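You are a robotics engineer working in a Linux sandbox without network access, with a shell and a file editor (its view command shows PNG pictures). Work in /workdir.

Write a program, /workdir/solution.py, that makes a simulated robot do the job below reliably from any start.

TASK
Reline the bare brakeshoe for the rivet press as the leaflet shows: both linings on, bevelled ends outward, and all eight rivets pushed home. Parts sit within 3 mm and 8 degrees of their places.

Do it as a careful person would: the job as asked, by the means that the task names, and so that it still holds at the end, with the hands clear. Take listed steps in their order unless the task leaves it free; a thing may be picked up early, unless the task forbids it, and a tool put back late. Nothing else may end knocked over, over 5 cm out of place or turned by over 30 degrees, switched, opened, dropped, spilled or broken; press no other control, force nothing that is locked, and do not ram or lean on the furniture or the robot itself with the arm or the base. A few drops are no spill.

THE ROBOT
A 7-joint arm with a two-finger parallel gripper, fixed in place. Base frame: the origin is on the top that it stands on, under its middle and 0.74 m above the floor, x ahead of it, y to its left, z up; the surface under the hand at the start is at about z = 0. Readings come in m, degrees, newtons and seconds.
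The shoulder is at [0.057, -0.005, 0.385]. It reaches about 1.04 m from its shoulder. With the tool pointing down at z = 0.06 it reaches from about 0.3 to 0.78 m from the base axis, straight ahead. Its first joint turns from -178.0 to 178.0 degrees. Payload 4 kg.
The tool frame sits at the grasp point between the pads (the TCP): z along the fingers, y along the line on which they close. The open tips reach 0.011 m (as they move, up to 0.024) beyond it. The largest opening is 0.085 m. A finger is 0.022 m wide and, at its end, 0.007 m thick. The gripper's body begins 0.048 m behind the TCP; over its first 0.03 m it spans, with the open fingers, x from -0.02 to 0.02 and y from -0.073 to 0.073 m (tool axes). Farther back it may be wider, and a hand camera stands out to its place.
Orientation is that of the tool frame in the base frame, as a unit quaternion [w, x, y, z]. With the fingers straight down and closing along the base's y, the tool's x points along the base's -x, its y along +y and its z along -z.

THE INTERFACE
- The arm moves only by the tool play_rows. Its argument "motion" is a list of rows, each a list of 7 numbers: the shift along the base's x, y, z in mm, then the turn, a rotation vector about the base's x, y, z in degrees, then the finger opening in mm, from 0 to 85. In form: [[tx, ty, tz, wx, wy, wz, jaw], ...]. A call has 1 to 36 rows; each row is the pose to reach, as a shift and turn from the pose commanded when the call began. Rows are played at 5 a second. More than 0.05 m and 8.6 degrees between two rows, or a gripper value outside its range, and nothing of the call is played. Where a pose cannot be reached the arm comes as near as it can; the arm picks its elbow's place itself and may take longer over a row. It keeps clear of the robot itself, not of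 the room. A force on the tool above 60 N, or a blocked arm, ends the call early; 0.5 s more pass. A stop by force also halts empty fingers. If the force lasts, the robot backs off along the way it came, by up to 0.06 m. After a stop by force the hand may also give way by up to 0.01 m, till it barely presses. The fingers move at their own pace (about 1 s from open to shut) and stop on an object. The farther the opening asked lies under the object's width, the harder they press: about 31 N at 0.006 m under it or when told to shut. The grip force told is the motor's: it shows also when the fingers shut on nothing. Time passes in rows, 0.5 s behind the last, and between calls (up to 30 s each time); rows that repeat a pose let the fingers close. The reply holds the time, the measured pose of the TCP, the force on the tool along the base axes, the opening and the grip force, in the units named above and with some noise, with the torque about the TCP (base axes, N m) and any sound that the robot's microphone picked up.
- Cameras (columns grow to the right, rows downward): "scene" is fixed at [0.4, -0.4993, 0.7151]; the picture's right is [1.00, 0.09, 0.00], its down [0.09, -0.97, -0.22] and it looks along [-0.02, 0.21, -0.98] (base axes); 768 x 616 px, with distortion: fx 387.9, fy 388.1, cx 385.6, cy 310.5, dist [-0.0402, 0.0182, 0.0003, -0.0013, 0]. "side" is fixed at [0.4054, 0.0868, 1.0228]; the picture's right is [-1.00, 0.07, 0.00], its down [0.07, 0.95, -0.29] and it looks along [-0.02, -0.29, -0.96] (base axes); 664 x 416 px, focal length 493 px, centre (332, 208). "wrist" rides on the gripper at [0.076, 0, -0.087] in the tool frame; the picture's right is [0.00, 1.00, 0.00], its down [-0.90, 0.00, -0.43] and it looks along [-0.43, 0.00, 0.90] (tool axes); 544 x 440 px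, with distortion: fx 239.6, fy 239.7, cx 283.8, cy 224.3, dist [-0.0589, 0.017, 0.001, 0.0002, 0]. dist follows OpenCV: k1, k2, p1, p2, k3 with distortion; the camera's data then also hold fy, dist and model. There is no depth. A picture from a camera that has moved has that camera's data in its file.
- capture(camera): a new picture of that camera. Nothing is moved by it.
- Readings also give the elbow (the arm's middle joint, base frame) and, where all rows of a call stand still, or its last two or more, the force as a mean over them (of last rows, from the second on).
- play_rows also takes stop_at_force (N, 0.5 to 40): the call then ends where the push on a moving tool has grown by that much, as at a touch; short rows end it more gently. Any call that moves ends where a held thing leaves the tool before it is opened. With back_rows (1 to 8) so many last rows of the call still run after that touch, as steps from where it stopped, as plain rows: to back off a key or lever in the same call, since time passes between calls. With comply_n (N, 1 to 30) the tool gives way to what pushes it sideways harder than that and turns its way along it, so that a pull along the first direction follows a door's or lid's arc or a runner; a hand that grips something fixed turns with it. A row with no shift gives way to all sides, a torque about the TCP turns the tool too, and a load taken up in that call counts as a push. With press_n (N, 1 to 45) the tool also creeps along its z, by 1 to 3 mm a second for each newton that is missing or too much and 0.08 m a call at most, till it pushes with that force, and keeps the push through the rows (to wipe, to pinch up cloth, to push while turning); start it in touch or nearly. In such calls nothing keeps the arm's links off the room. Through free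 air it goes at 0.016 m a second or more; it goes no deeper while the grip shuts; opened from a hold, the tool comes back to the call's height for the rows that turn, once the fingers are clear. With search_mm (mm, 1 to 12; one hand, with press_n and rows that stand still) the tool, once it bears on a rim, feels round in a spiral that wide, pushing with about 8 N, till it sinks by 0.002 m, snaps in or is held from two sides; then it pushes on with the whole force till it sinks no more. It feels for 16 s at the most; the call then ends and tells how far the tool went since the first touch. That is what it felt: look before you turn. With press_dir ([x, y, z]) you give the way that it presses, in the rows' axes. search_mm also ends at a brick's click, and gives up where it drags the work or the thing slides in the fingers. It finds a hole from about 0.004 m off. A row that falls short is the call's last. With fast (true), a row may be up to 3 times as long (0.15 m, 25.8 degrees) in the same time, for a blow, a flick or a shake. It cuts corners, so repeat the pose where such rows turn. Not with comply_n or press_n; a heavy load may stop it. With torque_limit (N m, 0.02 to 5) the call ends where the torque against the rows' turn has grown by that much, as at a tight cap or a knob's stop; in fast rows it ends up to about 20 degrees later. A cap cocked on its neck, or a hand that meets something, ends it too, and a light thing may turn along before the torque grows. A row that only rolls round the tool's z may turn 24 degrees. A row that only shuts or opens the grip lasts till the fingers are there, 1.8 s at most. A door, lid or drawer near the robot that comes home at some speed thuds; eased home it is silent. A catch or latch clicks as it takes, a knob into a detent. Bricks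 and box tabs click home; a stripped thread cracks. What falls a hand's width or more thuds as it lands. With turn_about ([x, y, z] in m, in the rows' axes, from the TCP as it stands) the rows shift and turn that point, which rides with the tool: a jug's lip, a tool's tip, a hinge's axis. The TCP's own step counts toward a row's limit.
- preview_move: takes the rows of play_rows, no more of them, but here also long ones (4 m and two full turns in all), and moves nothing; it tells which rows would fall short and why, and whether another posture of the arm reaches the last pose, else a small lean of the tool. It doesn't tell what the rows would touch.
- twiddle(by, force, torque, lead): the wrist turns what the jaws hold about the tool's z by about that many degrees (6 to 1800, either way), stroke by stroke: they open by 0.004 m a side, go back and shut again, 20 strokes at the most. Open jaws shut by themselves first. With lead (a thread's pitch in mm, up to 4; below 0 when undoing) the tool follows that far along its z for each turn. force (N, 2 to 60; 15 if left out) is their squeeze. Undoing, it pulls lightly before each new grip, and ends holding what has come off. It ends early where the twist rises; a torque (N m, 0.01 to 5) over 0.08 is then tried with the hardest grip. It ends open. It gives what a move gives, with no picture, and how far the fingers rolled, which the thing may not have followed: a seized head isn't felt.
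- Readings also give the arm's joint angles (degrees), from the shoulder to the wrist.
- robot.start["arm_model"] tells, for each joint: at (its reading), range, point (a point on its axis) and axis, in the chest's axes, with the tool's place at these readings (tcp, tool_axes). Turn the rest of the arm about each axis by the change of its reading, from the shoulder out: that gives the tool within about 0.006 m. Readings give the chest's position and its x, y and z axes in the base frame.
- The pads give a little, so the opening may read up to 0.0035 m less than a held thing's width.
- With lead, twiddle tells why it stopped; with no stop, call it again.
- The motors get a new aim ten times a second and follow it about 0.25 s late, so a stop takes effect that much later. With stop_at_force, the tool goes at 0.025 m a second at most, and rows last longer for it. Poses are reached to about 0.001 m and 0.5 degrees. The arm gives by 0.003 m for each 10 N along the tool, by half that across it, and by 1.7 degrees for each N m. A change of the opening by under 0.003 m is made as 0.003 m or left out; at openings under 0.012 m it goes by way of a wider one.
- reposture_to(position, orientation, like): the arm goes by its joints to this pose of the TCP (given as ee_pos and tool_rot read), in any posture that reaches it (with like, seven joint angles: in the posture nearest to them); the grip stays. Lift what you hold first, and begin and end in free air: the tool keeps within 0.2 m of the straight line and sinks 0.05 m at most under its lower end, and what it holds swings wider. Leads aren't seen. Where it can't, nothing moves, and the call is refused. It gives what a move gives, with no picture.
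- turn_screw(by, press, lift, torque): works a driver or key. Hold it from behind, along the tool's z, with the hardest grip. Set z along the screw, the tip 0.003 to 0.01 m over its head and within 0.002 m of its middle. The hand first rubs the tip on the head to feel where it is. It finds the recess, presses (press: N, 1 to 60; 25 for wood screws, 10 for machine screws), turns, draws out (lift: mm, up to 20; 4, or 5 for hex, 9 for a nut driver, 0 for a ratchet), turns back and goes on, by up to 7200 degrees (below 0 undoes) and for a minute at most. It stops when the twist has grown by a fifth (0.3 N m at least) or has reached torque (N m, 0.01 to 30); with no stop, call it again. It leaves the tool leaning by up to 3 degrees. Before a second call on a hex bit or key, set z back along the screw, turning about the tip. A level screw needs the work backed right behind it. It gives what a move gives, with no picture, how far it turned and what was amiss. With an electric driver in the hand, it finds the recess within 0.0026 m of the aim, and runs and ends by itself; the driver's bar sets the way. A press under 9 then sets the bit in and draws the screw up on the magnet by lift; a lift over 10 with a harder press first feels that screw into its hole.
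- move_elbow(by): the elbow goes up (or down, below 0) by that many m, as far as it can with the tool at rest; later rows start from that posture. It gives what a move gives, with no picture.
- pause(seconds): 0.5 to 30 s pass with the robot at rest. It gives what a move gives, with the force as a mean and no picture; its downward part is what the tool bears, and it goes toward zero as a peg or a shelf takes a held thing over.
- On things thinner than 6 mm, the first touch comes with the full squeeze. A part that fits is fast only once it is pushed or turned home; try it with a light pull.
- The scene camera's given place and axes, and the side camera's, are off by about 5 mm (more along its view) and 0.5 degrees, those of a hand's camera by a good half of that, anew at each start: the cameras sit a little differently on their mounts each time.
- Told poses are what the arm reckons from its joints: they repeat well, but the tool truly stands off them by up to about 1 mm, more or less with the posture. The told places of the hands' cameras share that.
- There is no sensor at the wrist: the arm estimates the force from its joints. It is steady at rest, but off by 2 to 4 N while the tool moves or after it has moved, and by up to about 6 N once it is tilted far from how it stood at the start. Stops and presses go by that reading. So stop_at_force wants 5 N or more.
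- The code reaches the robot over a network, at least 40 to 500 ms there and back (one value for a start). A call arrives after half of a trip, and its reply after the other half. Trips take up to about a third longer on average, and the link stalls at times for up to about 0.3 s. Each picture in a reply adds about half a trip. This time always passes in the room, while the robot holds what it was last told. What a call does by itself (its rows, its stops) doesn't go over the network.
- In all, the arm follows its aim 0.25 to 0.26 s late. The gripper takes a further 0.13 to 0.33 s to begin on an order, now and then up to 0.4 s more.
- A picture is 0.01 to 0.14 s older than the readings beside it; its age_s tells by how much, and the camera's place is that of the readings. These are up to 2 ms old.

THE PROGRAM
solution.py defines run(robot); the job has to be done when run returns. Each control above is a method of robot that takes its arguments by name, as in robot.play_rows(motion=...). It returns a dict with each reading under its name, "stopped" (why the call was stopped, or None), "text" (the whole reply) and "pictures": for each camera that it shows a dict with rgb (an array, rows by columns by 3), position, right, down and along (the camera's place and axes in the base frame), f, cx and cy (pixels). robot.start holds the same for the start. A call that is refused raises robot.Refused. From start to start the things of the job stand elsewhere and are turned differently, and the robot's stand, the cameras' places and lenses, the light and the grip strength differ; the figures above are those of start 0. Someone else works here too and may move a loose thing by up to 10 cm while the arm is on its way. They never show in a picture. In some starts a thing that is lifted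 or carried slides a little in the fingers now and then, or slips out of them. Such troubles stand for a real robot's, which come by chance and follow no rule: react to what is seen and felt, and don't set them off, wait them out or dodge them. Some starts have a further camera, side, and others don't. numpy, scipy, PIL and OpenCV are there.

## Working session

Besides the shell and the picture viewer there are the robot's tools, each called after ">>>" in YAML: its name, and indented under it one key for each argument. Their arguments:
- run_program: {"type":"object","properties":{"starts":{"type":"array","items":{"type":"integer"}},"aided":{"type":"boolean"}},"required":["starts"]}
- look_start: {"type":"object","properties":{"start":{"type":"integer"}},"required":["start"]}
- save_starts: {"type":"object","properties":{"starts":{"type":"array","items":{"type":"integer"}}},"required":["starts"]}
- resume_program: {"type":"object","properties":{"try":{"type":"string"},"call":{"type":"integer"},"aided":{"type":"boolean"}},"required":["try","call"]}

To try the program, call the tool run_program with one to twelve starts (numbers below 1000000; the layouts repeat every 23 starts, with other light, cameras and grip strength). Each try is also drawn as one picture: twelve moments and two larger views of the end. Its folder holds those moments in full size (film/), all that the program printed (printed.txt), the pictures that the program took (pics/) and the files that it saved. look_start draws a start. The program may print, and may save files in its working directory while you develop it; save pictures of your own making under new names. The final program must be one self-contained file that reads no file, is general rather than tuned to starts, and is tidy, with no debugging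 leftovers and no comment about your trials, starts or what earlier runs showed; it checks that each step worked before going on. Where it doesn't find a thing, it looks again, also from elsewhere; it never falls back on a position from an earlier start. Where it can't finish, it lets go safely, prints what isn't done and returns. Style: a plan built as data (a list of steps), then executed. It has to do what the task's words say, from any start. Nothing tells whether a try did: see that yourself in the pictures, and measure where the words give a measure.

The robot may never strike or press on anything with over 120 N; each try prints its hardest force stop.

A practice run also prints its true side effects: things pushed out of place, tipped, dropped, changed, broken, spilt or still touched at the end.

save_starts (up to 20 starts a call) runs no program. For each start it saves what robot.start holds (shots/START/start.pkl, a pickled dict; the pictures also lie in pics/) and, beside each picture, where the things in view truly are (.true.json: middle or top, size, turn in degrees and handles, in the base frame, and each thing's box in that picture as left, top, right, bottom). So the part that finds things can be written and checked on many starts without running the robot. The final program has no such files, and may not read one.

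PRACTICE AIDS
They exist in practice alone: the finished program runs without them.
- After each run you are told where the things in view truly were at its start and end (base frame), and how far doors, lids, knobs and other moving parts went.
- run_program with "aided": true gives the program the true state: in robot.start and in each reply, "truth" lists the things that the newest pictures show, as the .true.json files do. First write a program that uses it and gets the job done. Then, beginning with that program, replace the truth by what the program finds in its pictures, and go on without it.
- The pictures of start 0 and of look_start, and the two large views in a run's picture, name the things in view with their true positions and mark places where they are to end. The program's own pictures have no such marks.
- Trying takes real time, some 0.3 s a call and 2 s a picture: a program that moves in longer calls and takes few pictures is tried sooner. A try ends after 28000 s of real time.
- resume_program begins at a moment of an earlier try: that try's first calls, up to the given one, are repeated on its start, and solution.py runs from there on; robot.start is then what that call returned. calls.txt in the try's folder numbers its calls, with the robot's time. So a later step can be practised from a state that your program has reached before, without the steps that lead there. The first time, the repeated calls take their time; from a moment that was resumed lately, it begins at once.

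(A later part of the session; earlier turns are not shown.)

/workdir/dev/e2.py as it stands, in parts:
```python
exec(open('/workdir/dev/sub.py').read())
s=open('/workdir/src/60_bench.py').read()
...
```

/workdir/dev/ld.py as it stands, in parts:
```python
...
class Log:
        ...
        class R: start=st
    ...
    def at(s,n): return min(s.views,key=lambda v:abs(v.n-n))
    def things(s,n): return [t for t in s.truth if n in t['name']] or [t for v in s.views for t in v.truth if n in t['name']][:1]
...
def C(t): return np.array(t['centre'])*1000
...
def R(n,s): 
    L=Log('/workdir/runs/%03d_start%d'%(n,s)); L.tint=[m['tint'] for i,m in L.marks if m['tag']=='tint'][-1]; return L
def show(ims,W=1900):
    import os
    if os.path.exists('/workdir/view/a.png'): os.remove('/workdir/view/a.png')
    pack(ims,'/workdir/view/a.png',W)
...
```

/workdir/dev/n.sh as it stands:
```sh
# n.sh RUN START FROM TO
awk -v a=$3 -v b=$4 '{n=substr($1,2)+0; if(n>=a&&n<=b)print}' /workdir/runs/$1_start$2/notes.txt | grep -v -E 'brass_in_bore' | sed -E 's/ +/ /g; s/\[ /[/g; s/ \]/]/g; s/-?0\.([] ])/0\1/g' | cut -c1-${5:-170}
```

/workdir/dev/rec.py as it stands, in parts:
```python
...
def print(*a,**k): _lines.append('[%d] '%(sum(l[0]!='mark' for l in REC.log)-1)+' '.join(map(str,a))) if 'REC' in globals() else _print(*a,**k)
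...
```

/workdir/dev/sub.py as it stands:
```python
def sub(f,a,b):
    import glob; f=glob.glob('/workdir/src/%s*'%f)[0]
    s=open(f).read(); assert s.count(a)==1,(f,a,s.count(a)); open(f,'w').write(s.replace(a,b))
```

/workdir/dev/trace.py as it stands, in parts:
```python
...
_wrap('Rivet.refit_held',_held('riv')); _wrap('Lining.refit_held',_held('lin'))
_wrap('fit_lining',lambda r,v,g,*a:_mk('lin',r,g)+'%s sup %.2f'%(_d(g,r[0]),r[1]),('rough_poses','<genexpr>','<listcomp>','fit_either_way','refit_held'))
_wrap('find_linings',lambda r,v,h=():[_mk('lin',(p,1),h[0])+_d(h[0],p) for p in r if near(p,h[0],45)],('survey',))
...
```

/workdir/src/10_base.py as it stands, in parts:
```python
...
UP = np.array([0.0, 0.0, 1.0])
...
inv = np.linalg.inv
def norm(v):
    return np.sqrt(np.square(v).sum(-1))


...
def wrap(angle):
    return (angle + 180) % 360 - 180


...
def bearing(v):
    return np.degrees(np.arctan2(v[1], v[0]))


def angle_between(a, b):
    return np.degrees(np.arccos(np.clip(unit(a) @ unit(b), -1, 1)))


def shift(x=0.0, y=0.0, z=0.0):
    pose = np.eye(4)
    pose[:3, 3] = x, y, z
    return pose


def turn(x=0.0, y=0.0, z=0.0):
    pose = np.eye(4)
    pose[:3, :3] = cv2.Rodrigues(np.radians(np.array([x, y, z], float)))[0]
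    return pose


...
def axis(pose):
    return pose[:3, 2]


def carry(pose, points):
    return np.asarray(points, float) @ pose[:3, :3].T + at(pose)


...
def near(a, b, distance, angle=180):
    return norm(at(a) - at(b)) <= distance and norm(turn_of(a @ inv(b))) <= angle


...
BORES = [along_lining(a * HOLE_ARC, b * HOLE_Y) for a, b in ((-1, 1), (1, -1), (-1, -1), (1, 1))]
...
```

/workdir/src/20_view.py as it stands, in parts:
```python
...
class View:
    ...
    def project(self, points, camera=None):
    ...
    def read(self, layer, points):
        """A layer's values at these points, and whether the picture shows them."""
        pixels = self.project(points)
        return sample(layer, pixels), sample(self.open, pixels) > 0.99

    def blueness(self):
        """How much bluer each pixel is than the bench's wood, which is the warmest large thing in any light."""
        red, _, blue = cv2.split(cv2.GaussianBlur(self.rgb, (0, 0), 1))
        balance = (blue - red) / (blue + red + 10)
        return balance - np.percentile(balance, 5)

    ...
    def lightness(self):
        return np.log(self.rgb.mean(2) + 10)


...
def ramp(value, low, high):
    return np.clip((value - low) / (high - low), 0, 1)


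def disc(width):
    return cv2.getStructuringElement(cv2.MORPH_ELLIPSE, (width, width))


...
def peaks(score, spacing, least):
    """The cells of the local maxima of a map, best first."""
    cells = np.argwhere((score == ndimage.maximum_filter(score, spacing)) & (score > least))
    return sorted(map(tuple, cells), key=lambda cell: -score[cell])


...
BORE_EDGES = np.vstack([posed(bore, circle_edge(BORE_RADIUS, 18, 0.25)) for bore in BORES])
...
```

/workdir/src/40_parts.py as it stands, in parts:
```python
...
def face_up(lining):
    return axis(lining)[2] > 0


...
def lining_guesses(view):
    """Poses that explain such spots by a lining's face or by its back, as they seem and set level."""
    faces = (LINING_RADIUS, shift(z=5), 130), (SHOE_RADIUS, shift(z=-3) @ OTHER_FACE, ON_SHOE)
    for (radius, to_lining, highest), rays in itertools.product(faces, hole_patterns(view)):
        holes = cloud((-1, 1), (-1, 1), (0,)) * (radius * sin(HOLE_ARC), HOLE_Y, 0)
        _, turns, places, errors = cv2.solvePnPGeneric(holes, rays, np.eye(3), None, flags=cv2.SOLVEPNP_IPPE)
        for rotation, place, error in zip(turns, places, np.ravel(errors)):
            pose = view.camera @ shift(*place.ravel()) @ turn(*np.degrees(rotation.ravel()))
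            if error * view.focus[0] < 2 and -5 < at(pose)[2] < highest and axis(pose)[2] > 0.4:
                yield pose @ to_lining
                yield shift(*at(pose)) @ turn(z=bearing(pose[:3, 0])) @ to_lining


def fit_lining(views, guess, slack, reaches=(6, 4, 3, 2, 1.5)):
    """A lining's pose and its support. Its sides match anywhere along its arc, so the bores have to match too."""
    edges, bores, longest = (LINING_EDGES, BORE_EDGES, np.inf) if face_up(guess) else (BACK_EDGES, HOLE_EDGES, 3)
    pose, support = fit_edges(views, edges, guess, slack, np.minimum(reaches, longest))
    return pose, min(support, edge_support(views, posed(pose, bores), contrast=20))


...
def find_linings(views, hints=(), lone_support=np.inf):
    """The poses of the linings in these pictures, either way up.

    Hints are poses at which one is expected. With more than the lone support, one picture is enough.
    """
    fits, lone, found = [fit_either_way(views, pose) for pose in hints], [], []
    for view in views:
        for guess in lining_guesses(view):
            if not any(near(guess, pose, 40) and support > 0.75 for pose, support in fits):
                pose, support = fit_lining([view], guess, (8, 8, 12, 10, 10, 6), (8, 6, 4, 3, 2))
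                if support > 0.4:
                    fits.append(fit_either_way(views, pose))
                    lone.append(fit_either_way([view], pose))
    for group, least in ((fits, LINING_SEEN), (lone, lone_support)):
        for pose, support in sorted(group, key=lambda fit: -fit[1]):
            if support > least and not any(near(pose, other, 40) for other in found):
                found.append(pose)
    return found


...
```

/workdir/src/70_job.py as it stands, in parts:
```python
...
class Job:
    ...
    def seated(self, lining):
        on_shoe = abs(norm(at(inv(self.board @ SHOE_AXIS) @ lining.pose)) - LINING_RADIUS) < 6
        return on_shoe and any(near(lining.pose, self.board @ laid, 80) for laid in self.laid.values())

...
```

```bash
cd /workdir && cat > dev/t73.py <<'E'
# lining survey regression
exec(open('/workdir/dev/ld.py').read())
import re
from multiprocessing import Pool
def one(d):
    L=Log(d); out=[]; seen=set()
    for l in open(d+'/notes.txt'):
        m=re.match(r'\[(\d+)\] \w+>survey \[([^\]]*)\]',l)
        if not m: continue
        n=int(m.group(1)); c=np.array(m.group(2).split(),float); V=[v for v in L.views if n-22<v.n<=n and v.gap and v.gap>80][-4:]
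        T={tuple(C(t).round()):t for v in V for t in v.truth if t['name']=='brake lining'}
        key=(tuple(np.round(c/60)),tuple(sorted(T)))
        if key in seen or len(seen)>9: continue
        seen.add(key); F=find_linings(V,lone_support=.75); ins=lambda p,m:abs(carry(inv(L.board),p)[:2]-c).max()<190+m
        for t in T.values():
            if ins(C(t),-30):
                g=[f for f in F if norm(carry(f,(0,0,-11))-C(t))<8]
                k='missed' if not g else 'tilt' if abs(angle_between(axis(g[0]),UP)-t['tilt'])>8 else 'way' if t['tilt']<90 and abs(wrap(bearing(g[0][:3,0])-t['yaw']))>15 else 'ok' if fit_lining(V,g[0],(.1,)*6,(1.5,))[1]>.6 else 'lone'
                out.append((k,L.name,n,carry(inv(L.board),C(t)).round().astype(int).tolist(),t['tilt']))
        for f in F:
            if ins(at(f),40) and all(norm(carry(f,(0,0,-11))-C(t))>8 for t in T.values()): out.append(('false',L.name,n,at(inv(L.board)@f).round().astype(int).tolist(),round(angle_between(axis(f),UP))))
    return out
with Pool(2,maxtasksperchild=1) as P: res=sum(P.map(one,[d for r in sys.argv[1:] for d in sorted(glob.glob('runs/%s_*'%r))],1),[])
print(Counter(r[0] for r in res)); print(*[r for r in res if r[0]!='ok'],sep='\n')
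E
OMP_NUM_THREADS=1 timeout 575 python dev/t73.py 035 036 047 025
```

```text
Counter({'ok': 218, 'missed': 24, 'lone': 1, 'false': 1})
('missed', '035_start5001', 305, [-63, -1, 81], 23)
('missed', '035_start5012', 279, [-63, 1, 81], 23)
('missed', '035_start5038', 74, [-32, -132, 28], 90)
('missed', '035_start5038', 118, [-33, -133, 28], 90)
('missed', '035_start5038', 155, [-32, -138, 28], 90)
('missed', '035_start5066', 114, [156, -119, 18], 166)
('lone', '035_start5066', 144, [156, -119, 18], 166)
('missed', '035_start5091', 318, [-64, 0, 81], 23)
('missed', '036_start5015', 251, [-62, 1, 81], 23)
('missed', '036_start5015', 294, [-63, 0, 81], 23)
('missed', '036_start5015', 336, [-63, 0, 81], 23)
('missed', '036_start5015', 377, [-63, 0, 81], 23)
('missed', '036_start5028', 334, [-63, 0, 81], 23)
('missed', '036_start5040', 372, [-63, -1, 81], 23)
('missed', '036_start5062', 240, [-63, 0, 81], 23)
('missed', '036_start5077', 253, [-63, 0, 81], 23)
('missed', '036_start5077', 337, [-63, 0, 81], 23)
('missed', '036_start5077', 378, [-63, 0, 81], 23)
('missed', '047_start6004', 303, [-64, 0, 81], 23)
('missed', '047_start6014', 161, [-63, 1, 81], 23)
('missed', '047_start6014', 216, [-63, 1, 81], 23)
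('missed', '025_start71', 273, [63, 0, 81], 23)
('missed', '025_start72', 336, [63, 0, 81], 23)
('false', '025_start72', 336, [-2, 5, 110], 2)
('missed', '025_start76', 286, [63, 0, 81], 23)
('missed', '025_start79', 332, [63, 0, 81], 23)
```

```bash
cd /workdir && sed -i 's/- LINING_RADIUS) < 6$/- LINING_RADIUS) < 8/' src/70_job.py && grep -n 'LINING_RADIUS) < 8' src/70_job.py; sh dev/build.sh dev/over.py; python -c "
print([(s,s%23) for s in range(6020,6050)])"
```

```text
150:        on_shoe = abs(norm(at(inv(self.board @ SHOE_AXIS) @ lining.pose)) - LINING_RADIUS) < 8
[(6020, 17), (6021, 18), (6022, 19), (6023, 20), (6024, 21), (6025, 22), (6026, 0), (6027, 1), (6028, 2), (6029, 3), (6030, 4), (6031, 5), (6032, 6), (6033, 7), (6034, 8), (6035, 9), (6036, 10), (6037, 11), (6038, 12), (6039, 13), (6040, 14), (6041, 15), (6042, 16), (6043, 17), (6044, 18), (6045, 19), (6046, 20), (6047, 21), (6048, 22), (6049, 0)]
```

>>> run_program:
  starts: [6026,6028,6030,6042,6043,6044,6033,6048]
  aided: true

```text
start 6026: the program ran to its end; ended at 462 s after 254 calls; force stops 0; side effects: none; picture: runs/048_start6026/film.png
truly, at the start (base frame, m): brake lining middle [0.614, -0.159, 0.017], turned -129.0 degrees; lining rivet middle [0.674, -0.388, 0.024], turned 78.0 degrees; lining rivet middle [0.67, -0.344, 0.024], turned 144.0 degrees; lining rivet middle [0.636, -0.388, 0.024], turned 35.0 degrees; lining rivet middle [0.63, -0.417, 0.024], turned -113.0 degrees; brake lining middle [0.116, -0.23, 0.023], turned 180.0 degrees; lining rivet middle [0.083, -0.392, 0.024], turned -156.0 degrees; lining rivet middle [0.053, -0.421, 0.024], turned -154.0 degrees; lining rivet middle [0.03, -0.26, 0.024], turned -104.0 degrees;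 lining rivet middle [0.093, -0.327, 0.024], turned 99.0 degrees; blue shorts middle [-0.124, -0.295, 0.033], its own corners (two of the hem, then the upper outer ends) [[-0.176, -0.287, 0.001], [-0.171, -0.404, 0.001], [-0.063, -0.418, 0.003], [-0.036, -0.269, 0.003]], the middle of its top edge [-0.108, -0.374, 0.001], 18% lying open; lining leaflet middle [0.402, -0.577, 0.133], turned 179.0 degrees
truly, at the end (base frame, m): brake lining middle [0.443, -0.265, 0.081], turned 0.0 degrees; lining rivet middle [0.674, -0.388, 0.024], turned 78.0 degrees; lining rivet middle [0.67, -0.344, 0.024], turned 144.0 degrees; lining rivet middle [0.636, -0.388, 0.024], turned 35.0 degrees; lining rivet middle [0.63, -0.417, 0.024], turned -113.0 degrees; brake lining middle [0.317, -0.265, 0.081], turned -180.0 degrees; lining rivet middle [0.083, -0.392, 0.024], turned -156.0 degrees; lining rivet middle [0.053, -0.421, 0.024], turned -154.0 degrees; lining rivet middle [0.03, -0.26, 0.024], turned -104.0 degrees; lining rivet middle [0.093, -0.327, 0.024], turned 99.0 degrees; blue shorts middle [-0.124, -0.295, 0.033], its own corners (two of the hem, then the upper outer ends) [[-0.176, -0.287, 0.001], [-0.171, -0.404, 0.001], [-0.063, -0.418, 0.003], [-0.036, -0.269, 0.003]], the middle of its top edge [-0.108, -0.374, 0.001], 18% lying open; lining leaflet middle [0.402, -0.577, 0.133], turned 179.0 degrees

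start 6028: the program ran to its end; ended at 658 s after 316 calls; force stops 0; side effects: none; picture: runs/048_start6028/film.png
truly, at the start (base frame, m): brake lining middle [0.185, 0.515, 0.017], turned 14.0 degrees; lining rivet middle [0.402, 0.624, 0.024], turned -171.0 degrees; lining rivet middle [0.295, 0.539, 0.024], turned 27.0 degrees; lining rivet middle [0.313, 0.592, 0.024], turned -179.0 degrees; lining rivet middle [0.395, 0.53, 0.024], turned -176.0 degrees; brake lining middle [0.23, 0.016, 0.023], turned -90.0 degrees; lining rivet middle [0.409, 0.025, 0.024], turned 31.0 degrees; lining rivet middle [0.309, -0.041, 0.024], turned -134.0 degrees; lining rivet middle [0.404, -0.067, 0.024], turned -178.0 degrees; lining rivet middle [0.337, 0.055, 0.017], turned -81.0 degrees; lining leaflet middle [0.559, 0.271, 0.133], turned -90.0 degrees; lining board middle [0.305, 0.28, 0.011], turned -90.0 degrees
truly, at the end (base frame, m): brake lining middle [0.265, 0.343, 0.081], turned 90.0 degrees; lining rivet middle [0.402, 0.624, 0.024], turned -171.0 degrees; lining rivet middle [0.295, 0.539, 0.024], turned 27.0 degrees; lining rivet middle [0.313, 0.592, 0.024], turned -179.0 degrees; lining rivet middle [0.395, 0.53, 0.024], turned -176.0 degrees; brake lining middle [0.265, 0.217, 0.081], turned -90.0 degrees; lining rivet middle [0.409, 0.025, 0.024], turned 31.0 degrees; lining rivet middle [0.309, -0.041, 0.024], turned -134.0 degrees; lining rivet middle [0.404, -0.067, 0.024], turned -178.0 degrees; lining rivet middle [0.337, 0.055, 0.017], turned -81.0 degrees; lining leaflet middle [0.559, 0.271, 0.133], turned -90.0 degrees; lining board middle [0.305, 0.28, 0.011], turned -90.0 degrees

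start 6030: the program ran to its end; ended at 614 s after 309 calls; force stops 0; side effects: none; picture: runs/048_start6030/film.png
truly, at the start (base frame, m): brake lining middle [0.14, 0.443, 0.017], turned 51.0 degrees; lining rivet middle [0.295, 0.675, 0.024], turned -86.0 degrees; lining rivet middle [0.46, 0.673, 0.005], turned 98.0 degrees; lining rivet middle [0.355, 0.661, 0.024], turned 10.0 degrees; lining rivet middle [0.283, 0.635, 0.024], turned -118.0 degrees; brake lining middle [0.23, 0.066, 0.023], turned -90.0 degrees; lining rivet middle [0.452, 0.005, 0.012], turned -60.0 degrees; lining rivet middle [0.329, 0.107, 0.024], turned 51.0 degrees; lining rivet middle [0.441, 0.098, 0.024], turned -108.0 degrees; lining rivet middle [0.358, -0.039, 0.012], turned 39.0 degrees; bare brakeshoe middle [0.265, 0.33, 0.054], turned -90.0 degrees; lining leaflet middle [0.576, 0.329, 0.133], turned -89.0 degrees; lining board middle [0.305, 0.33, 0.011], turned -90.0 degrees
truly, at the end (base frame, m): brake lining middle [0.265, 0.393, 0.081], turned 90.0 degrees; lining rivet middle [0.295, 0.675, 0.024], turned -86.0 degrees; lining rivet middle [0.46, 0.673, 0.005], turned 98.0 degrees; lining rivet middle [0.355, 0.661, 0.024], turned 10.0 degrees; lining rivet middle [0.283, 0.635, 0.024], turned -118.0 degrees; brake lining middle [0.265, 0.267, 0.081], turned -90.0 degrees; lining rivet middle [0.452, 0.005, 0.012], turned -60.0 degrees; lining rivet middle [0.329, 0.107, 0.024], turned 51.0 degrees; lining rivet middle [0.441, 0.098, 0.024], turned -108.0 degrees; lining rivet middle [0.358, -0.039, 0.012], turned 39.0 degrees; bare brakeshoe middle [0.265, 0.33, 0.054], turned -90.0 degrees; lining leaflet middle [0.576, 0.329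, 0.133], turned -89.0 degrees; lining board middle [0.305, 0.33, 0.011], turned -90.0 degrees

start 6042: the program ran to its end; ended at 650 s after 315 calls; force stops 0; side effects: none; picture: runs/048_start6042/film.png
truly, at the start (base frame, m): brake lining middle [0.133, 0.713, 0.017], turned 162.0 degrees; lining rivet middle [0.307, 0.693, 0.024], turned 127.0 degrees; lining rivet middle [0.4, 0.746, 0.012], turned 139.0 degrees; lining rivet middle [0.231, 0.711, 0.024], turned -113.0 degrees; lining rivet middle [0.233, 0.68, 0.024], turned -155.0 degrees; brake lining middle [0.18, 0.166, 0.023], turned -90.0 degrees; lining rivet middle [0.377, 0.104, 0.024], turned -155.0 degrees; lining rivet middle [0.306, 0.065, 0.012], turned -130.0 degrees; lining rivet middle [0.33, 0.168, 0.024], turned -103.0 degrees; lining rivet middle [0.269, 0.12, 0.024], turned 143.0 degrees; lining leaflet middle [0.53, 0.569, 0.133], turned -90.0 degrees; bare brakeshoe middle [0.215, 0.43, 0.054], turned -90.0 degrees; lining board middle [0.255, 0.43, 0.011], turned -90.0 degrees
truly, at the end (base frame, m): brake lining middle [0.215, 0.493, 0.081], turned 90.0 degrees; lining rivet middle [0.307, 0.693, 0.024], turned 127.0 degrees; lining rivet middle [0.4, 0.746, 0.012], turned 139.0 degrees; lining rivet middle [0.231, 0.711, 0.024], turned -113.0 degrees; lining rivet middle [0.233, 0.68, 0.024], turned -155.0 degrees; brake lining middle [0.215, 0.367, 0.081], turned -90.0 degrees; lining rivet middle [0.377, 0.104, 0.024], turned -155.0 degrees; lining rivet middle [0.306, 0.065, 0.012], turned -130.0 degrees; lining rivet middle [0.33, 0.168, 0.024], turned -103.0 degrees; lining rivet middle [0.269, 0.12, 0.024], turned 143.0 degrees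; lining leaflet middle [0.53, 0.569, 0.133], turned -90.0 degrees; bare brakeshoe middle [0.215, 0.43, 0.054], turned -90.0 degrees; lining board middle [0.255, 0.43, 0.011], turned -90.0 degrees

start 6043: the program ran to its end; ended at 546 s after 294 calls; force stops 0; side effects: none; picture: runs/048_start6043/film.png
truly, at the start (base frame, m): brake lining middle [0.192, 0.676, 0.017], turned 176.0 degrees; lining rivet middle [0.393, 0.714, 0.024], turned 23.0 degrees; lining rivet middle [0.416, 0.632, 0.024], turned -2.0 degrees; lining rivet middle [0.353, 0.717, 0.024], turned 42.0 degrees; lining rivet middle [0.315, 0.602, 0.024], turned -29.0 degrees; brake lining middle [0.23, 0.116, 0.023], turned -90.0 degrees; lining rivet middle [0.328, 0.065, 0.024], turned -149.0 degrees; lining rivet middle [0.391, 0.096, 0.024], turned -177.0 degrees; lining rivet middle [0.395, 0.156, 0.024], turned -90.0 degrees; lining rivet middle [0.451, 0.099, 0.012], turned -168.0 degrees; blue shorts middle [0.296, -0.124, 0.033], its own corners (two of the hem, then the upper outer ends) [[0.287, -0.176, 0.001], [0.404, -0.171, 0.001], [0.418, -0.063, 0.003], [0.269, -0.036, 0.003]], the middle of its top edge [0.374, -0.107, 0.001], 18% lying open; bare brakeshoe middle [0.265, 0.38, 0.054], turned -90.0 degrees
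truly, at the end (base frame, m): brake lining middle [0.265, 0.443, 0.081], turned 90.0 degrees; lining rivet middle [0.393, 0.714, 0.024], turned 23.0 degrees; lining rivet middle [0.416, 0.632, 0.024], turned -2.0 degrees; lining rivet middle [0.353, 0.717, 0.024], turned 42.0 degrees; lining rivet middle [0.315, 0.602, 0.024], turned -29.0 degrees; brake lining middle [0.264, 0.317, 0.081], turned -90.0 degrees; lining rivet middle [0.328, 0.065, 0.024], turned -149.0 degrees; lining rivet middle [0.391, 0.096, 0.024], turned -177.0 degrees; lining rivet middle [0.395, 0.156, 0.024], turned -90.0 degrees; lining rivet middle [0.451, 0.099, 0.012], turned -168.0 degrees; blue shorts middle [0.296, -0.124, 0.033], its own corners (two of the hem, then the upper outer ends) [[0.287, -0.176, 0.001], [0.404, -0.171, 0.001], [0.418, -0.063, 0.003], [0.269, -0.036, 0.003]], the middle of its top edge [0.374, -0.107, 0.001], 18% lying open; bare brakeshoe middle [0.265, 0.38, 0.054], turned -90.0 degrees

start 6044: the program ran to its end; ended at 345 s after 181 calls; force stops 0; side effects: none; picture: runs/048_start6044/film.png
truly, at the start (base frame, m): brake lining middle [0.592, 0.298, 0.017], turned -115.0 degrees; lining rivet middle [0.69, 0.211, 0.024], turned 6.0 degrees; lining rivet middle [0.726, 0.162, 0.024], turned 119.0 degrees; lining rivet middle [0.743, 0.1, 0.012], turned -167.0 degrees; lining rivet middle [0.701, 0.078, 0.024], turned 98.0 degrees; brake lining middle [0.174, -0.152, 0.023], turned -135.0 degrees; lining rivet middle [0.121, -0.228, 0.024], turned 158.0 degrees; lining rivet middle [0.303, -0.232, 0.024], turned 62.0 degrees; lining rivet middle [0.188, -0.25, 0.024], turned -163.0 degrees; lining rivet middle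 [0.24, -0.339, 0.024], turned 35.0 degrees; bare brakeshoe middle [0.385, 0.011, 0.054], turned -135.0 degrees
truly, at the end (base frame, m): brake lining middle [0.592, 0.298, 0.017], turned -115.0 degrees; lining rivet middle [0.69, 0.211, 0.024], turned 6.0 degrees; lining rivet middle [0.726, 0.162, 0.024], turned 119.0 degrees; lining rivet middle [0.743, 0.1, 0.012], turned -167.0 degrees; lining rivet middle [0.701, 0.078, 0.024], turned 98.0 degrees; brake lining middle [0.43, 0.055, 0.081], turned 45.0 degrees; lining rivet middle [0.121, -0.228, 0.024], turned 158.0 degrees; lining rivet middle [0.303, -0.232, 0.024], turned 62.0 degrees; lining rivet middle [0.188, -0.25, 0.024], turned -163.0 degrees; lining rivet middle [0.24, -0.339, 0.024], turned 35.0 degrees; bare brakeshoe middle [0.385, 0.011, 0.054], turned -135.0 degrees; lining board middle [0.414, -0.018, 0.011], turned -135.0 degrees; lining leaflet middle [0.592, -0.221, 0.133], turned -134.0 degrees
CRASH ).f_code.co_name; r=f(*a,**k); globals()['_who']=who
                                            ~^^^^^^^^
  File "solution.py", line 1878, in choose
    if 'within reach' in str(e): raise RuntimeError(e)
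                                 ^^^^^^^^^^^^^^^^^^^^^
RuntimeError: no lining is within reach

start 6033: the program ran to its end; ended at 546 s after 293 calls; force stops 0; side effects: none; picture: runs/048_start6033/film.png
truly, at the start (base frame, m): brake lining middle [0.219, 0.626, 0.019], turned -134.0 degrees; lining rivet middle [0.331, 0.535, 0.024], turned -52.0 degrees; lining rivet middle [0.346, 0.601, 0.024], turned -128.0 degrees; lining rivet middle [0.414, 0.546, 0.024], turned -112.0 degrees; lining rivet middle [0.384, 0.59, 0.024], turned -81.0 degrees; brake lining middle [0.23, 0.016, 0.023], turned -90.0 degrees; lining rivet middle [0.393, 0.038, 0.024], turned 166.0 degrees; lining rivet middle [0.374, -0.065, 0.024], turned 79.0 degrees; lining rivet middle [0.329, -0.094, 0.005], turned -151.0 degrees; lining rivet middle [0.262, -0.079, 0.024], turned 87.0 degrees; lining leaflet middle [0.565, 0.234, 0.133], turned -88.0 degrees
truly, at the end (base frame, m): brake lining middle [0.265, 0.343, 0.081], turned 90.0 degrees; lining rivet middle [0.331, 0.535, 0.024], turned -52.0 degrees; lining rivet middle [0.346, 0.601, 0.024], turned -128.0 degrees; lining rivet middle [0.414, 0.546, 0.024], turned -112.0 degrees; lining rivet middle [0.384, 0.59, 0.024], turned -81.0 degrees; brake lining middle [0.265, 0.217, 0.081], turned -90.0 degrees; lining rivet middle [0.393, 0.038, 0.024], turned 166.0 degrees; lining rivet middle [0.374, -0.065, 0.024], turned 79.0 degrees; lining rivet middle [0.329, -0.094, 0.005], turned -151.0 degrees; lining rivet middle [0.262, -0.079, 0.024], turned 87.0 degrees; lining leaflet middle [0.565, 0.234, 0.133], turned -88.0 degrees

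start 6048: the program ran to its end; ended at 467 s after 246 calls; force stops 0; side effects: none; picture: runs/048_start6048/film.png
truly, at the start (base frame, m): brake lining middle [0.561, 0.284, 0.021], turned 69.0 degrees; lining rivet middle [0.639, 0.076, 0.024], turned 58.0 degrees; lining rivet middle [0.737, 0.155, 0.024], turned -116.0 degrees; lining rivet middle [0.708, 0.142, 0.024], turned -73.0 degrees; lining rivet middle [0.634, 0.155, 0.024], turned 91.0 degrees; brake lining middle [0.174, -0.152, 0.023], turned -135.0 degrees; lining rivet middle [0.268, -0.247, 0.024], turned -124.0 degrees; lining rivet middle [0.279, -0.281, 0.024], turned 175.0 degrees; lining rivet middle [0.135, -0.254, 0.012], turned -154.0 degrees; lining rivet middle [0.174, -0.259, 0.024], turned -70.0 degrees; bare brakeshoe middle [0.385, 0.011, 0.054], turned -135.0 degrees
truly, at the end (base frame, m): brake lining middle [0.43, 0.055, 0.081], turned 45.0 degrees; lining rivet middle [0.639, 0.076, 0.024], turned 58.0 degrees; lining rivet middle [0.737, 0.155, 0.024], turned -116.0 degrees; lining rivet middle [0.708, 0.142, 0.024], turned -73.0 degrees; lining rivet middle [0.634, 0.155, 0.024], turned 91.0 degrees; brake lining middle [0.341, -0.034, 0.081], turned -135.0 degrees; lining rivet middle [0.268, -0.247, 0.024], turned -124.0 degrees; lining rivet middle [0.279, -0.281, 0.024], turned 175.0 degrees; lining rivet middle [0.135, -0.254, 0.012], turned -154.0 degrees; lining rivet middle [0.174, -0.259, 0.024], turned -70.0 degrees; bare brakeshoe middle [0.385, 0.011, 0.054], turned -135.0 degrees
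```

```bash
cd /workdir && for d in runs/048_*; do echo "--- $d"; grep -E 'choose.*tilt 1[0-9][0-9] |NO FLIP|lay lining [a-z]*:|Error|sound|Not done|relined' $d/notes.txt | sed -E 's/ +/ /g; s/array//; s/ j .*//; s/fetch>choose lining at//' | cut -c1-130; done
```

```text
--- runs/048_start6026
[100]  [ 30.5 119.6 12.2] tilt 180 cost 23.4 lam 180 w56 stop (([ 0., 112., 12.]), '')
[103] lay lining left: the lining is not where it was
[132]  [-30.6 104.4 12.7] tilt 179 cost 25.1 lam 165 w56 stop (([ 0., 112., 12.]), '')
[158]  [ -0.2 112.1 11.9] tilt 180 cost 16.6 lam 140 w56 stop (([-134., 112., 86.]), '')
[216] lay lining right: the lining is not in the fingers as it should be
[254] The shoe is relined.
--- runs/048_start6028
[104]  [117.3 110.9 12.1] tilt 179 cost 22.8 lam 180 w56 stop (([ 0., 112., 12.]), '')
[130]  [ 0.7 111.9 11.4] tilt 180 cost 14.4 lam 133 w56 stop (([ 64., 112., 86.]), '')
[238]  [-143.7 104.7 12.3] tilt 180 cost 25.0 lam 180 w56 stop (([ 0., 112., 12.]), '')
[264]  [ -0.5 111.9 11.8] tilt 179 cost 16.6 lam 133 w56 stop (([ 64., 112., 86.]), '')
[316] The shoe is relined.
--- runs/048_start6030
[112]  [ -80.4 -137.7 -0. ] tilt 180 cost 28.0 lam 180 w56 stop (([ 0., 112., 12.]), '')
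[139]  [ 0.4 112.4 12.5] tilt 180 cost 17.6 lam 140 w56 stop (([-64., 112., 86.]), '')
[250]  [151.9 105.9 12.3] tilt 180 cost 18.4 lam 133 w56 stop (([ 64., 112., 86.]), '')
[302] The shoe is relined.
--- runs/048_start6033
[106]  [144.6 119.4 12.4] tilt 180 cost 22.5 lam 180 w56 stop (([ 0., 112., 12.]), '')
[131]  [ -0.1 111.5 12.2] tilt 180 cost 15.9 lam 133 w56 stop (([ 64., 112., 86.]), '')
[240]  [140. 103.5 12.5] tilt 179 cost 17.2 lam 140 w56 stop (([ 64., 112., 86.]), '')
[293] The shoe is relined.
--- runs/048_start6042
[110]  [ 43. -144.8 1.5] tilt 174 cost 21.0 lam 140 w56 stop (([-64., 112., 86.]), '')
[255]  [-110.7 120. 12.2] tilt 180 cost 19.3 lam 140 w56 stop (([-64., 112., 86.]), '')
[313] The shoe is relined.
--- runs/048_start6043
[104]  [ 75.1 118.8 12. ] tilt 180 cost 25.9 lam 180 w56 stop (([ 0., 112., 12.]), '')
[130]  [ 0.8 112.2 12.5] tilt 179 cost 20.2 lam 140 w56 stop (([-64., 112., 86.]), '')
[236]  [128.9 111.4 12. ] tilt 180 cost 19.7 lam 140 w56 stop (([-64., 112., 86.]), '')
[294] The shoe is relined.
--- runs/048_start6044
[107]  [-11.7 114.8 12.6] tilt 179 cost 13.9 lam 140 w56 stop (([-64., 112., 86.]), '')
 if 'within reach' in str(e): raise RuntimeError(e)
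RuntimeError: no lining is within reach
--- runs/048_start6048
[76] lay lining left: the arm fell short
[192]  [-140.6 120.9 12.1] tilt 180 cost 14.8 lam 140 w56 stop (([-64., 112., 86.]), '')
[246] The shoe is relined.
```

```bash
cd /workdir && grep -E 'survey|choose' runs/048_start6044/notes.txt | sed -E 's/ +/ /g; s/ r\[[^]]*\][0-9]*//g' | cut -c1-150 | head -12;  sh dev/n.sh 048 6026 100 103; sh dev/n.sh 048 6026 207 216; cat > /tmp/a.py <<'E'
exec(open('/workdir/dev/ld.py').read())
L=R(48,6044); t=[t for t in L.things('brake lining')][0]; V=[v for v in L.views if 34<v.n<50][:4]; print(carry(inv(L.board),C(t)),t['tilt'],[v.n for v in V])
print([at(inv(L.board)@p) for p in find_linings(V,lone_support=.75)])
show([cv2.resize(v.rgb,None,fx=.8,fy=.8) for v in V])
E
OMP_NUM_THREADS=1 python /tmp/a.py
```

```text
[33] find_parts>survey [295 60]: l[264 -35 34]0
[48] find_parts>survey [-295 60]: l[264 -35 34]0
[50] fetch>choose lining at [264. -35.2 34.3] tilt 1 cost 8.8 lam -34 w56 stop None j [ -1. 59. 0. 139. 74. 25. 148.]
[80] put_down>survey [-70. 95.]: l[-70 125 35]0
[106] fetch>survey [-19. 80.]: l[-12 115 13]179
[107] fetch>choose lining at [-11.7 114.8 12.6] tilt 179 cost 13.9 lam 140 w56 stop (array([-64., 112., 86.]), '') j [ 13. 71. 0. 72. 25. 73. -157.]
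[134] put_down>survey [-64. 82.]: l[ 4 113 35]0
[135] fetch>choose lining at [ 4.3 113. 34.8] tilt 0 cost 1.1 lam -0 w56 stop None j [-11. 50. 0. 114. -1. 16. 57.]
[168] choose>survey [ 0. -140.]:
[181] choose>survey [ 0. 110.]:
 File "solution.py", line 1876, in choose
 try: return _choose(s,*a)
[100] fetch>choose lining at [30.5 119.6 12.2] tilt 180 cost 23.4 lam 180 w56 stop (array([0., 112., 12.]), '') j [-53. 55. 0 99. 0 26. 75.]
[103] refit>fit_lining [-1.9 0.3 -0.2] [-0.6 -1.2 -0.4] sup 0.01
[103] lay lining left: the lining is not where it was
[207] find_linings>fit_lining [0 -2.5 -4.9] [6.7 3.1 0] sup 0.39
[207] find_linings>fit_lining [-1. -0.1 4.5] [1.3 -2.4 3.] sup 0.49
[207] find_linings>fit_lining [6.2 1.5 -6.6] [-5.4 3.4 -1.7] sup 0.33
[207] find_linings>fit_lining [14.4 13.5 -13.8] [4.6 -8.2 -13.1] sup 0.11
[207] find_linings>fit_lining [-3.6 -0.7 6.8] [0 1.4 -2.6] sup 0.35
[207] find_linings>fit_lining [4.1 5.3 -1.6] [0.8 3.9 6.3] sup 0.15
[207] find_linings>fit_lining [2. -0.7 0] [1.7 0.7 4.5] sup 0.31
[207] find_linings>fit_lining [3.4 19.4 12.1] [0.2 -9.6 5.9] sup 0.03
[207] find_linings>fit_lining [-8.1 -8.7 -6.5] [2.4 4.1 2.] sup 0.21
[207] find_linings>fit_lining [-9.9 -14.8 -16.5] [0.6 -4.5 3.4] sup 0.17
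[207] find_linings>fit_lining [-3. 1.9 -4.8] [-7.2 -0.6 -1.2] sup 0.27
[207] find_linings>fit_lining [-0.5 -1.8 1.7] [-1.3 1.4 1.7] sup 0.13
[207] find_linings>fit_lining [4.2 -1.4 -2.] [1.4 0.3 -1.7] sup 0.33
[207] find_linings>fit_lining [1.7 1.9 1.1] [-0.2 3.3 -1.7] sup 0.26
[207] find_linings>fit_lining [8.4 -2.7 -0.2] [3.3 -0.9 -0.9] sup 0.39
[207] find_linings>fit_lining [3.1 0.1 0.7] [-0.5 7. -2.4] sup 0.24
[207] find_linings>fit_lining [-1.5 9.4 -5.5] [-4.1 -1. -6.8] sup 0.18
[207] find_linings>fit_lining [-15.4 -2.5 -10.5] [-1. 3.1 -0.2] sup 0.16
[207] find_linings>fit_lining [1.2 2.2 -0.6] [-0.9 2.1 -1.7] sup 0.42
[207] find_linings>fit_lining [4.9 4.1 2.5] [4. 0 3.9] sup 0.12
[207] find_linings>fit_lining [-3.7 1.7 -3.1] [-5.8 0.8 -0.1] sup 0.30
[207] find_linings>fit_lining [4.7 -6.3 3.5] [-6.3 3.3 1.3] sup 0.23
[207] find_linings>fit_lining [0.3 -2.3 1.4] [11. 0.8 0.8] sup 0.39
[207] find_linings>fit_lining [-5.7 10.1 11.] [4.8 -3.2 0.1] sup 0.23
[207] find_linings>fit_lining [-3.7 2. 0] [-9.8 -2.4 -5.7] sup 0.21
[207] find_linings>fit_lining [-0.5 12.5 -11.7] [-4.8 -7.7 -5.8] sup 0.14
[207] find_linings>fit_lining [-6. -16. 5.6] [-4.9 0.9 -1.3] sup 0.11
[207] find_linings>fit_lining [-0.8 -0.4 1.3] [-1. -1.5 -5.5] sup 0.06
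[207] find_linings>fit_lining [4.4 -0.1 -4.9] [-1.5 -0.3 -0.7] sup 0.89
[207] find_linings>fit_lining [-1.7 3.5 2.] [8.4 2.3 -4.2] sup 0.29
[207] find_linings>fit_lining [-0.4 -4.3 -2.6] [-0.7 -3.9 6.1] sup 0.23
[207] find_linings>fit_lining [9.7 1.9 -9.6] [8.2 2.3 -0.1] sup 0.30
[207] find_linings>fit_lining [1.4 -0.6 2.1] [-12. 3.7 1.2] sup 0.15
[207] find_linings>fit_lining [6.4 1.4 -4.5] [-1. -3.2 6.7] sup 0.28
[207] find_linings>fit_lining [-0.7 4. 1.] [-12.4 -8.1 0.7] sup 0.21
[207] find_linings>fit_lining [0.4 1.8 1.5] [-2.6 -1.1 -0.4] sup 0.32
[207] find_linings>fit_lining [-0.3 -1.6 -2.6] [-2.3 -3.4 5.3] sup 0.17
[207] find_linings>fit_lining [-2.3 7.1 -5.9] [-17.6 0.5 -1.5] sup 0.26
[207] find_linings>fit_lining [-2.2 6.3 -2.8] [-1. -3.8 -3.1] sup 0.18
[207] find_linings>fit_lining [0.7 4.5 -5.7] [-2.2 -2.3 -2.2] sup 0.17
[207] find_linings>fit_lining [-3.3 -2.8 1.7] [0.8 1.3 2.3] sup 0.11
[207] find_linings>fit_lining [-2.9 4. -1.7] [3.9 5.1 4.8] sup 0.43
[207] find_linings>fit_lining [-1.4 1.8 -0.3] [-4.5 -7.5 -1.6] sup 0.23
[207] find_linings>fit_lining [11.9 -6.6 -11.4] [-8.3 -3.9 -3.6] sup 0.36
[207] find_linings>fit_lining [1.8 0 -2.3] [-0.2 7.2 -3.1] sup 0.20
[207] find_linings>fit_lining [0.7 5.2 -10.2] [-0.5 -4.8 -2.4] sup 0.22
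[207] find_linings>fit_lining [-4.2 -1.3 2.4] [5.5 -7.6 -8.8] sup 0.19
[207] find_linings>fit_lining [-3. -2. -3.2] [-0.9 1.4 2.2] sup 0.24
[207] find_linings>fit_lining [-3.1 -2.8 -2.7] [13.9 -2.2 1.3] sup 0.26
[207] find_linings>fit_lining [-8.5 0.7 -5.8] [3.4 0.2 2.4] sup 0.32
[207] find_linings>fit_lining [-10.6 4.5 -11.1] [2.2 -6.5 -0.9] sup 0.27
[207] find_linings>fit_lining [-8.4 2. -4.7] [3.1 -0.4 -2.] sup 0.20
[207] find_linings>fit_lining [-1. 0.6 -3.6] [-0.3 -4.5 0.7] sup 0.13
[207] find_linings>fit_lining [2.1 0.4 0] [3. -0.6 2.5] sup 0.14
[207] find_linings>fit_lining [-0.7 0.5 2.] [-3.5 0.3 3.] sup 0.27
[207] find_linings>fit_lining [-7.6 6.9 -9.1] [-3.8 -3.6 -1.8] sup 0.43
[207] find_linings>fit_lining [0.2 -6. 2.9] [0.2 4.2 3.9] sup 0.07
[207] find_linings>fit_lining [-1.8 2. 1.8] [-0.9 -5.9 1.] sup 0.46
[207] find_linings>fit_lining [-2.6 5.1 3.9] [-3.5 0.5 -0.2] sup 0.19
[207] check_side>find_linings ['[-0.4 0 0.1] [-0.3 0.1 -0.1]']
[207] confirm_shoe>fit_edges [0.1 0.4 0] [0 0 0] sup 0.74
[207] check_side>misfit 0.47 0.29
[207] == STEP lay lining right t=374
[208] fetch>choose lining at [264.2 -36.1 34.] tilt 0 cost 2.8 lam 18 w56 stop None j [-56. 50 0 138. 82. 15. -27.]
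[209] travel>raise_elbow [-65. 44. -50 105. 52. 52. 50] [-41. 34. -10 106. 19. 38. 78.]
[212] refit>fit_lining [-0.9 -0.2 0.7] [0.3 0 0] sup 0.87
[214] pick_up>touch False left 0.1
[215] pick_up>grip 44 gap 56.0
[216] !! play_rows 390.6 stopped in row 12: the held thing left the tool; the commanded pose is now the measured one []
[216] pick_up>touch True left 0.7
[216] lay lining right: the lining is not in the fingers as it should be
[-349.62  -57.75   17.47] 6 [36, 40, 44, 48]
[]
```

View /workdir/view/a.png

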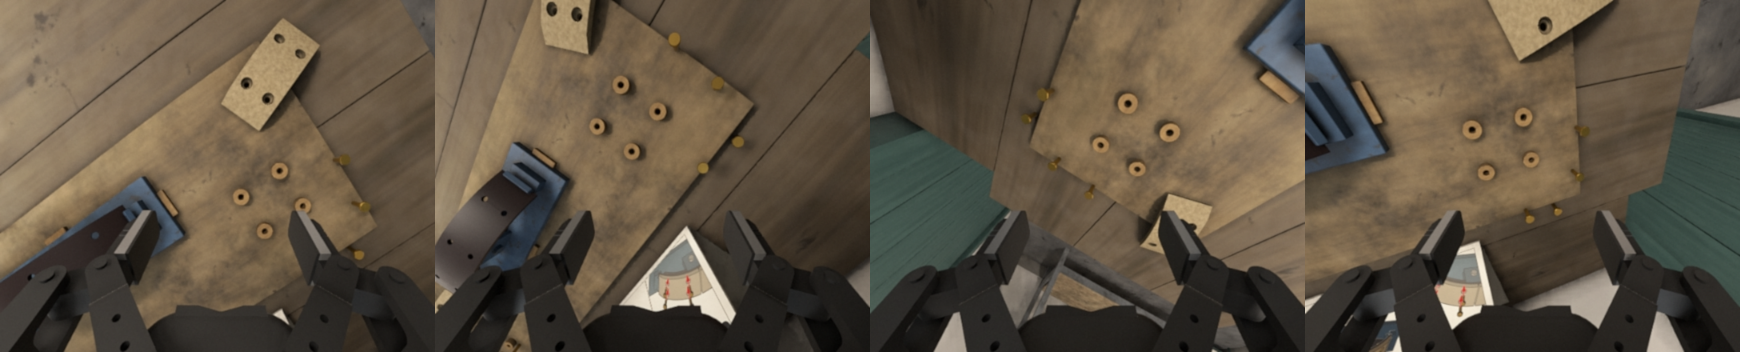

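```bash
cd /workdir && sed -i "s/('rough_poses','<genexpr>'/('find_linings','<genexpr>'/" dev/trace.py && cat > /tmp/a.py <<'E'
exec(open('/workdir/dev/ld.py').read())
L=R(48,6044); t=[t for t in L.things('brake lining')][0]; V=[v for v in L.views if 34<v.n<50][:4]; v=V[0]
T=shift(*C(t))@turn(z=t['yaw'])@shift(z=11); T,s=fit_lining(V,T,(5,)*6); print(s,[round(float(fit_lining([u],T,(1,)*6,(1.5,))[1]),2) for u in V])
for g in lining_guesses(v):
    if near(g,T,25) and face_up(g):
        p,s=fit_lining([v],g,(8,8,12,10,10,6),(8,6,4,3,2)); print(at(inv(T)@g),round(angle_between(axis(g),axis(T))),at(inv(T)@p),round(s,2))
pits = cv2.morphologyEx(cv2.GaussianBlur(v.lightness(), (0, 0), 1), cv2.MORPH_BLACKHAT, disc(31)); warm = ramp(v.blueness(), 0.2, 0.1); tan = np.maximum(cv2.blur(warm, (31, 31)), cv2.blur(warm, (9, 9))) > 0.6
sc=cv2.GaussianBlur(pits, (0, 0), 3) * v.open * tan; cells=peaks(sc,15,.2); px=v.project(np.array([at(T@b) for b in BORES])); sp=np.array(cells,float)[:,::-1]
for q in px: k=norm(sp-q).argmin(); print(q,k,sp[k]-q,sc[cells[k]])
E
OMP_NUM_THREADS=1 python /tmp/a.py
```

```text
0.8086866288808291 [0.87, 0.82, 0.73, 0.87]
[-1.66 -1.65 -2.72] 3 [ 1.08 -0.03  2.35] 0.37
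[-1.45 -1.83 -2.74] 6 [ 1.08 -0.03  2.35] 0.37
[ 6.58 -1.04 -5.73] 62 [ -2.55  -1.76 -13.88] 0.35
[ 2.68 -1.69 -3.07] 6 [ 1.09 -0.03  2.36] 0.37
[374.96  67.24] 9 [-1.96 -1.24] 0.6844706
[307.86 104.33] 0 [-0.86  0.67] 1.335709
[348.87  47.95] 4 [-1.87 -0.95] 0.75569993
[334.71 123.76] 1 [-1.71  0.24] 1.3064442
```

```bash
cd /workdir && cat > /tmp/ed.py <<'E'
exec(open('/workdir/dev/sub.py').read())
sub(40,'''turn(z=bearing(pose[:3, 0])) @ to_lining''','''turn(z=bearing(-pose[:3, 0])) @ to_lining''')
sub(40,'''by a lining's face or by its back, as they seem and set level."""''','''by a lining's face or back: as it seems, and level with its ends swapped."""''')
sub(40,'''                if support > 0.4:
                    fits.append''','''                if support > 0.33:
                    fits.append''')
E
python /tmp/ed.py; cat > dev/t74.py <<'E'
# single-view detection rate of fully visible loose linings
exec(open('/workdir/dev/ld.py').read())
for a in sys.argv[2:]: exec(a)
from multiprocessing import Pool
def one(d):
    L=Log(d); out=[]
    for v in [v for v in L.views if 20<v.n<50 and v.gap and v.gap>80]:
        for t in v.truth:
            if t['name']=='brake lining' and norm(at(v.camera)-C(t))<290:
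                T=shift(*C(t))@turn(z=t['yaw'])@shift(z=11)
                if v.read(v.open,carry(T,BORE_EDGES[:,:3]*1.1))[1].all():
                    t0=time.process_time(); g=[f for f in find_linings([v]) if norm(carry(f,(0,0,-11))-C(t))<8]
                    out.append(('missed' if not g else 'way' if abs(wrap(bearing(g[0][:3,0])-t['yaw']))>15 else 'ok',L.name,v.n,round(angle_between(at(v.camera)-C(t),UP)),time.process_time()-t0))
    return out
with Pool(2,maxtasksperchild=1) as P: res=sum(P.map(one,[d for r in sys.argv[1].split(',') for d in sorted(glob.glob('runs/%s_*'%r))],1),[])
print(Counter(r[0] for r in res),np.mean([r[-1] for r in res])); print(*[r[:-1] for r in res if r[0]!='ok'])
E
OMP_NUM_THREADS=1 timeout 280 python dev/t74.py 024,025,047,048,035,036; OMP_NUM_THREADS=1 timeout 280 python dev/t74.py 024,025,047,048,035,036 "exec(open('src_042/40_parts.py').read())"
```

```text
Counter({'ok': 197}) 1.3346288039644667

Counter({'ok': 197}) 1.0817503816903553
```

```bash
cd /workdir && sed -i 's/<290:/<380 and norm(at(v.camera)-C(t))>=290:/' dev/t74.py && OMP_NUM_THREADS=1 timeout 280 python dev/t74.py 024,025,047,048,035,036; cat src/*.py > solution.py; awk 'length>120 {print FILENAME": "FNR}' src/*.py; python -m pyflakes solution.py 2>&1 | head; wc -l solution.py; sed -n '/def free_path/,/# Finding things/p' src/70_job.py
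```

```text
Counter({'ok': 36, 'missed': 3, 'way': 2}) 1.0913811777317073
('way', '024_start60', 40, 49) ('missed', '025_start85', 39, 44) ('missed', '048_start6042', 39, 44) ('missed', '035_start5001', 43, 48) ('way', '036_start5062', 40, 45)
python3.13: No module named pyflakes
1848 solution.py
    def free_path(self, goal):
        """The lowest route to a pose that keeps the hand and its load clear."""
        space, boxes = self.space(), hand_boxes(max(self.arm.gap, self.arm.jaw))
        if self.held:
            load = carry(self.grip.pose, self.held.hull)
            boxes = np.vstack([boxes, np.r_[load.min(0), load.max(0), 9]])
        wanted = np.clip(np.minimum(space.room(self.arm.aim, boxes), space.room(goal, boxes)) - 3, 0, 15)
        for level in range(110, 351, 15):
            path = self.arm.route(goal, level)
            if all((space.room(tool, boxes) >= wanted).all() for tool in path if at(tool)[2] > level - 1):
                break
        return path

    def untwist(self, goal):
        """Brings the arm into its plain posture, leading a flipped wrist through its straight position if need be."""
        for leans in ((22,), (52, 22)):
            for lean in leans:
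                if not self.arm.follow(self.free_path(aloft(self.arm.aim, lean))) and self.arm.stopped:
                    raise Setback(self.arm.stopped)
                self.arm.raise_elbow()
            if self.arm.unwind(aloft(goal)) and not self.arm.twisted():
                return
        self.arm.unwind(aloft(self.arm.aim)) or self.arm.unwind(self.home)

    def way_to(self, goal):
        """A free path that the arm can follow, if need be after a change of posture; None if there is none."""
        self.arm.raise_elbow()
        self.goal, path = goal, self.free_path(goal)
        if (not self.arm.twisted() or near(self.arm.aim, goal, 60, 45)) and self.arm.can_follow(path):
            return path
        self.untwist(goal)
        path = self.free_path(goal)
        return path if self.arm.can_follow(path) else None

    def travel(self, goal):
        path = self.way_to(goal)
        if path is None:
            raise Setback("the arm has no way to its goal")
        self.arm.go(path)

    def see(self, sights):
        """Pictures from those of the sights to which the camera can be brought."""
        views, yaw = [], bearing(self.board[:3, 0])
        self.arm.jaw = WIDE_OPEN
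        for point, distance, side, slant, *heading in sights:
            target = carry(self.board, point)
            tool = self.space().viewpoint(self.arm.mount, target, distance, yaw + side, slant, *np.add(heading, yaw))
            if tool is not None and (path := self.way_to(tool)):
                self.arm.go(path)
                views.append(self.arm.look())
        return views

    # Finding things
```

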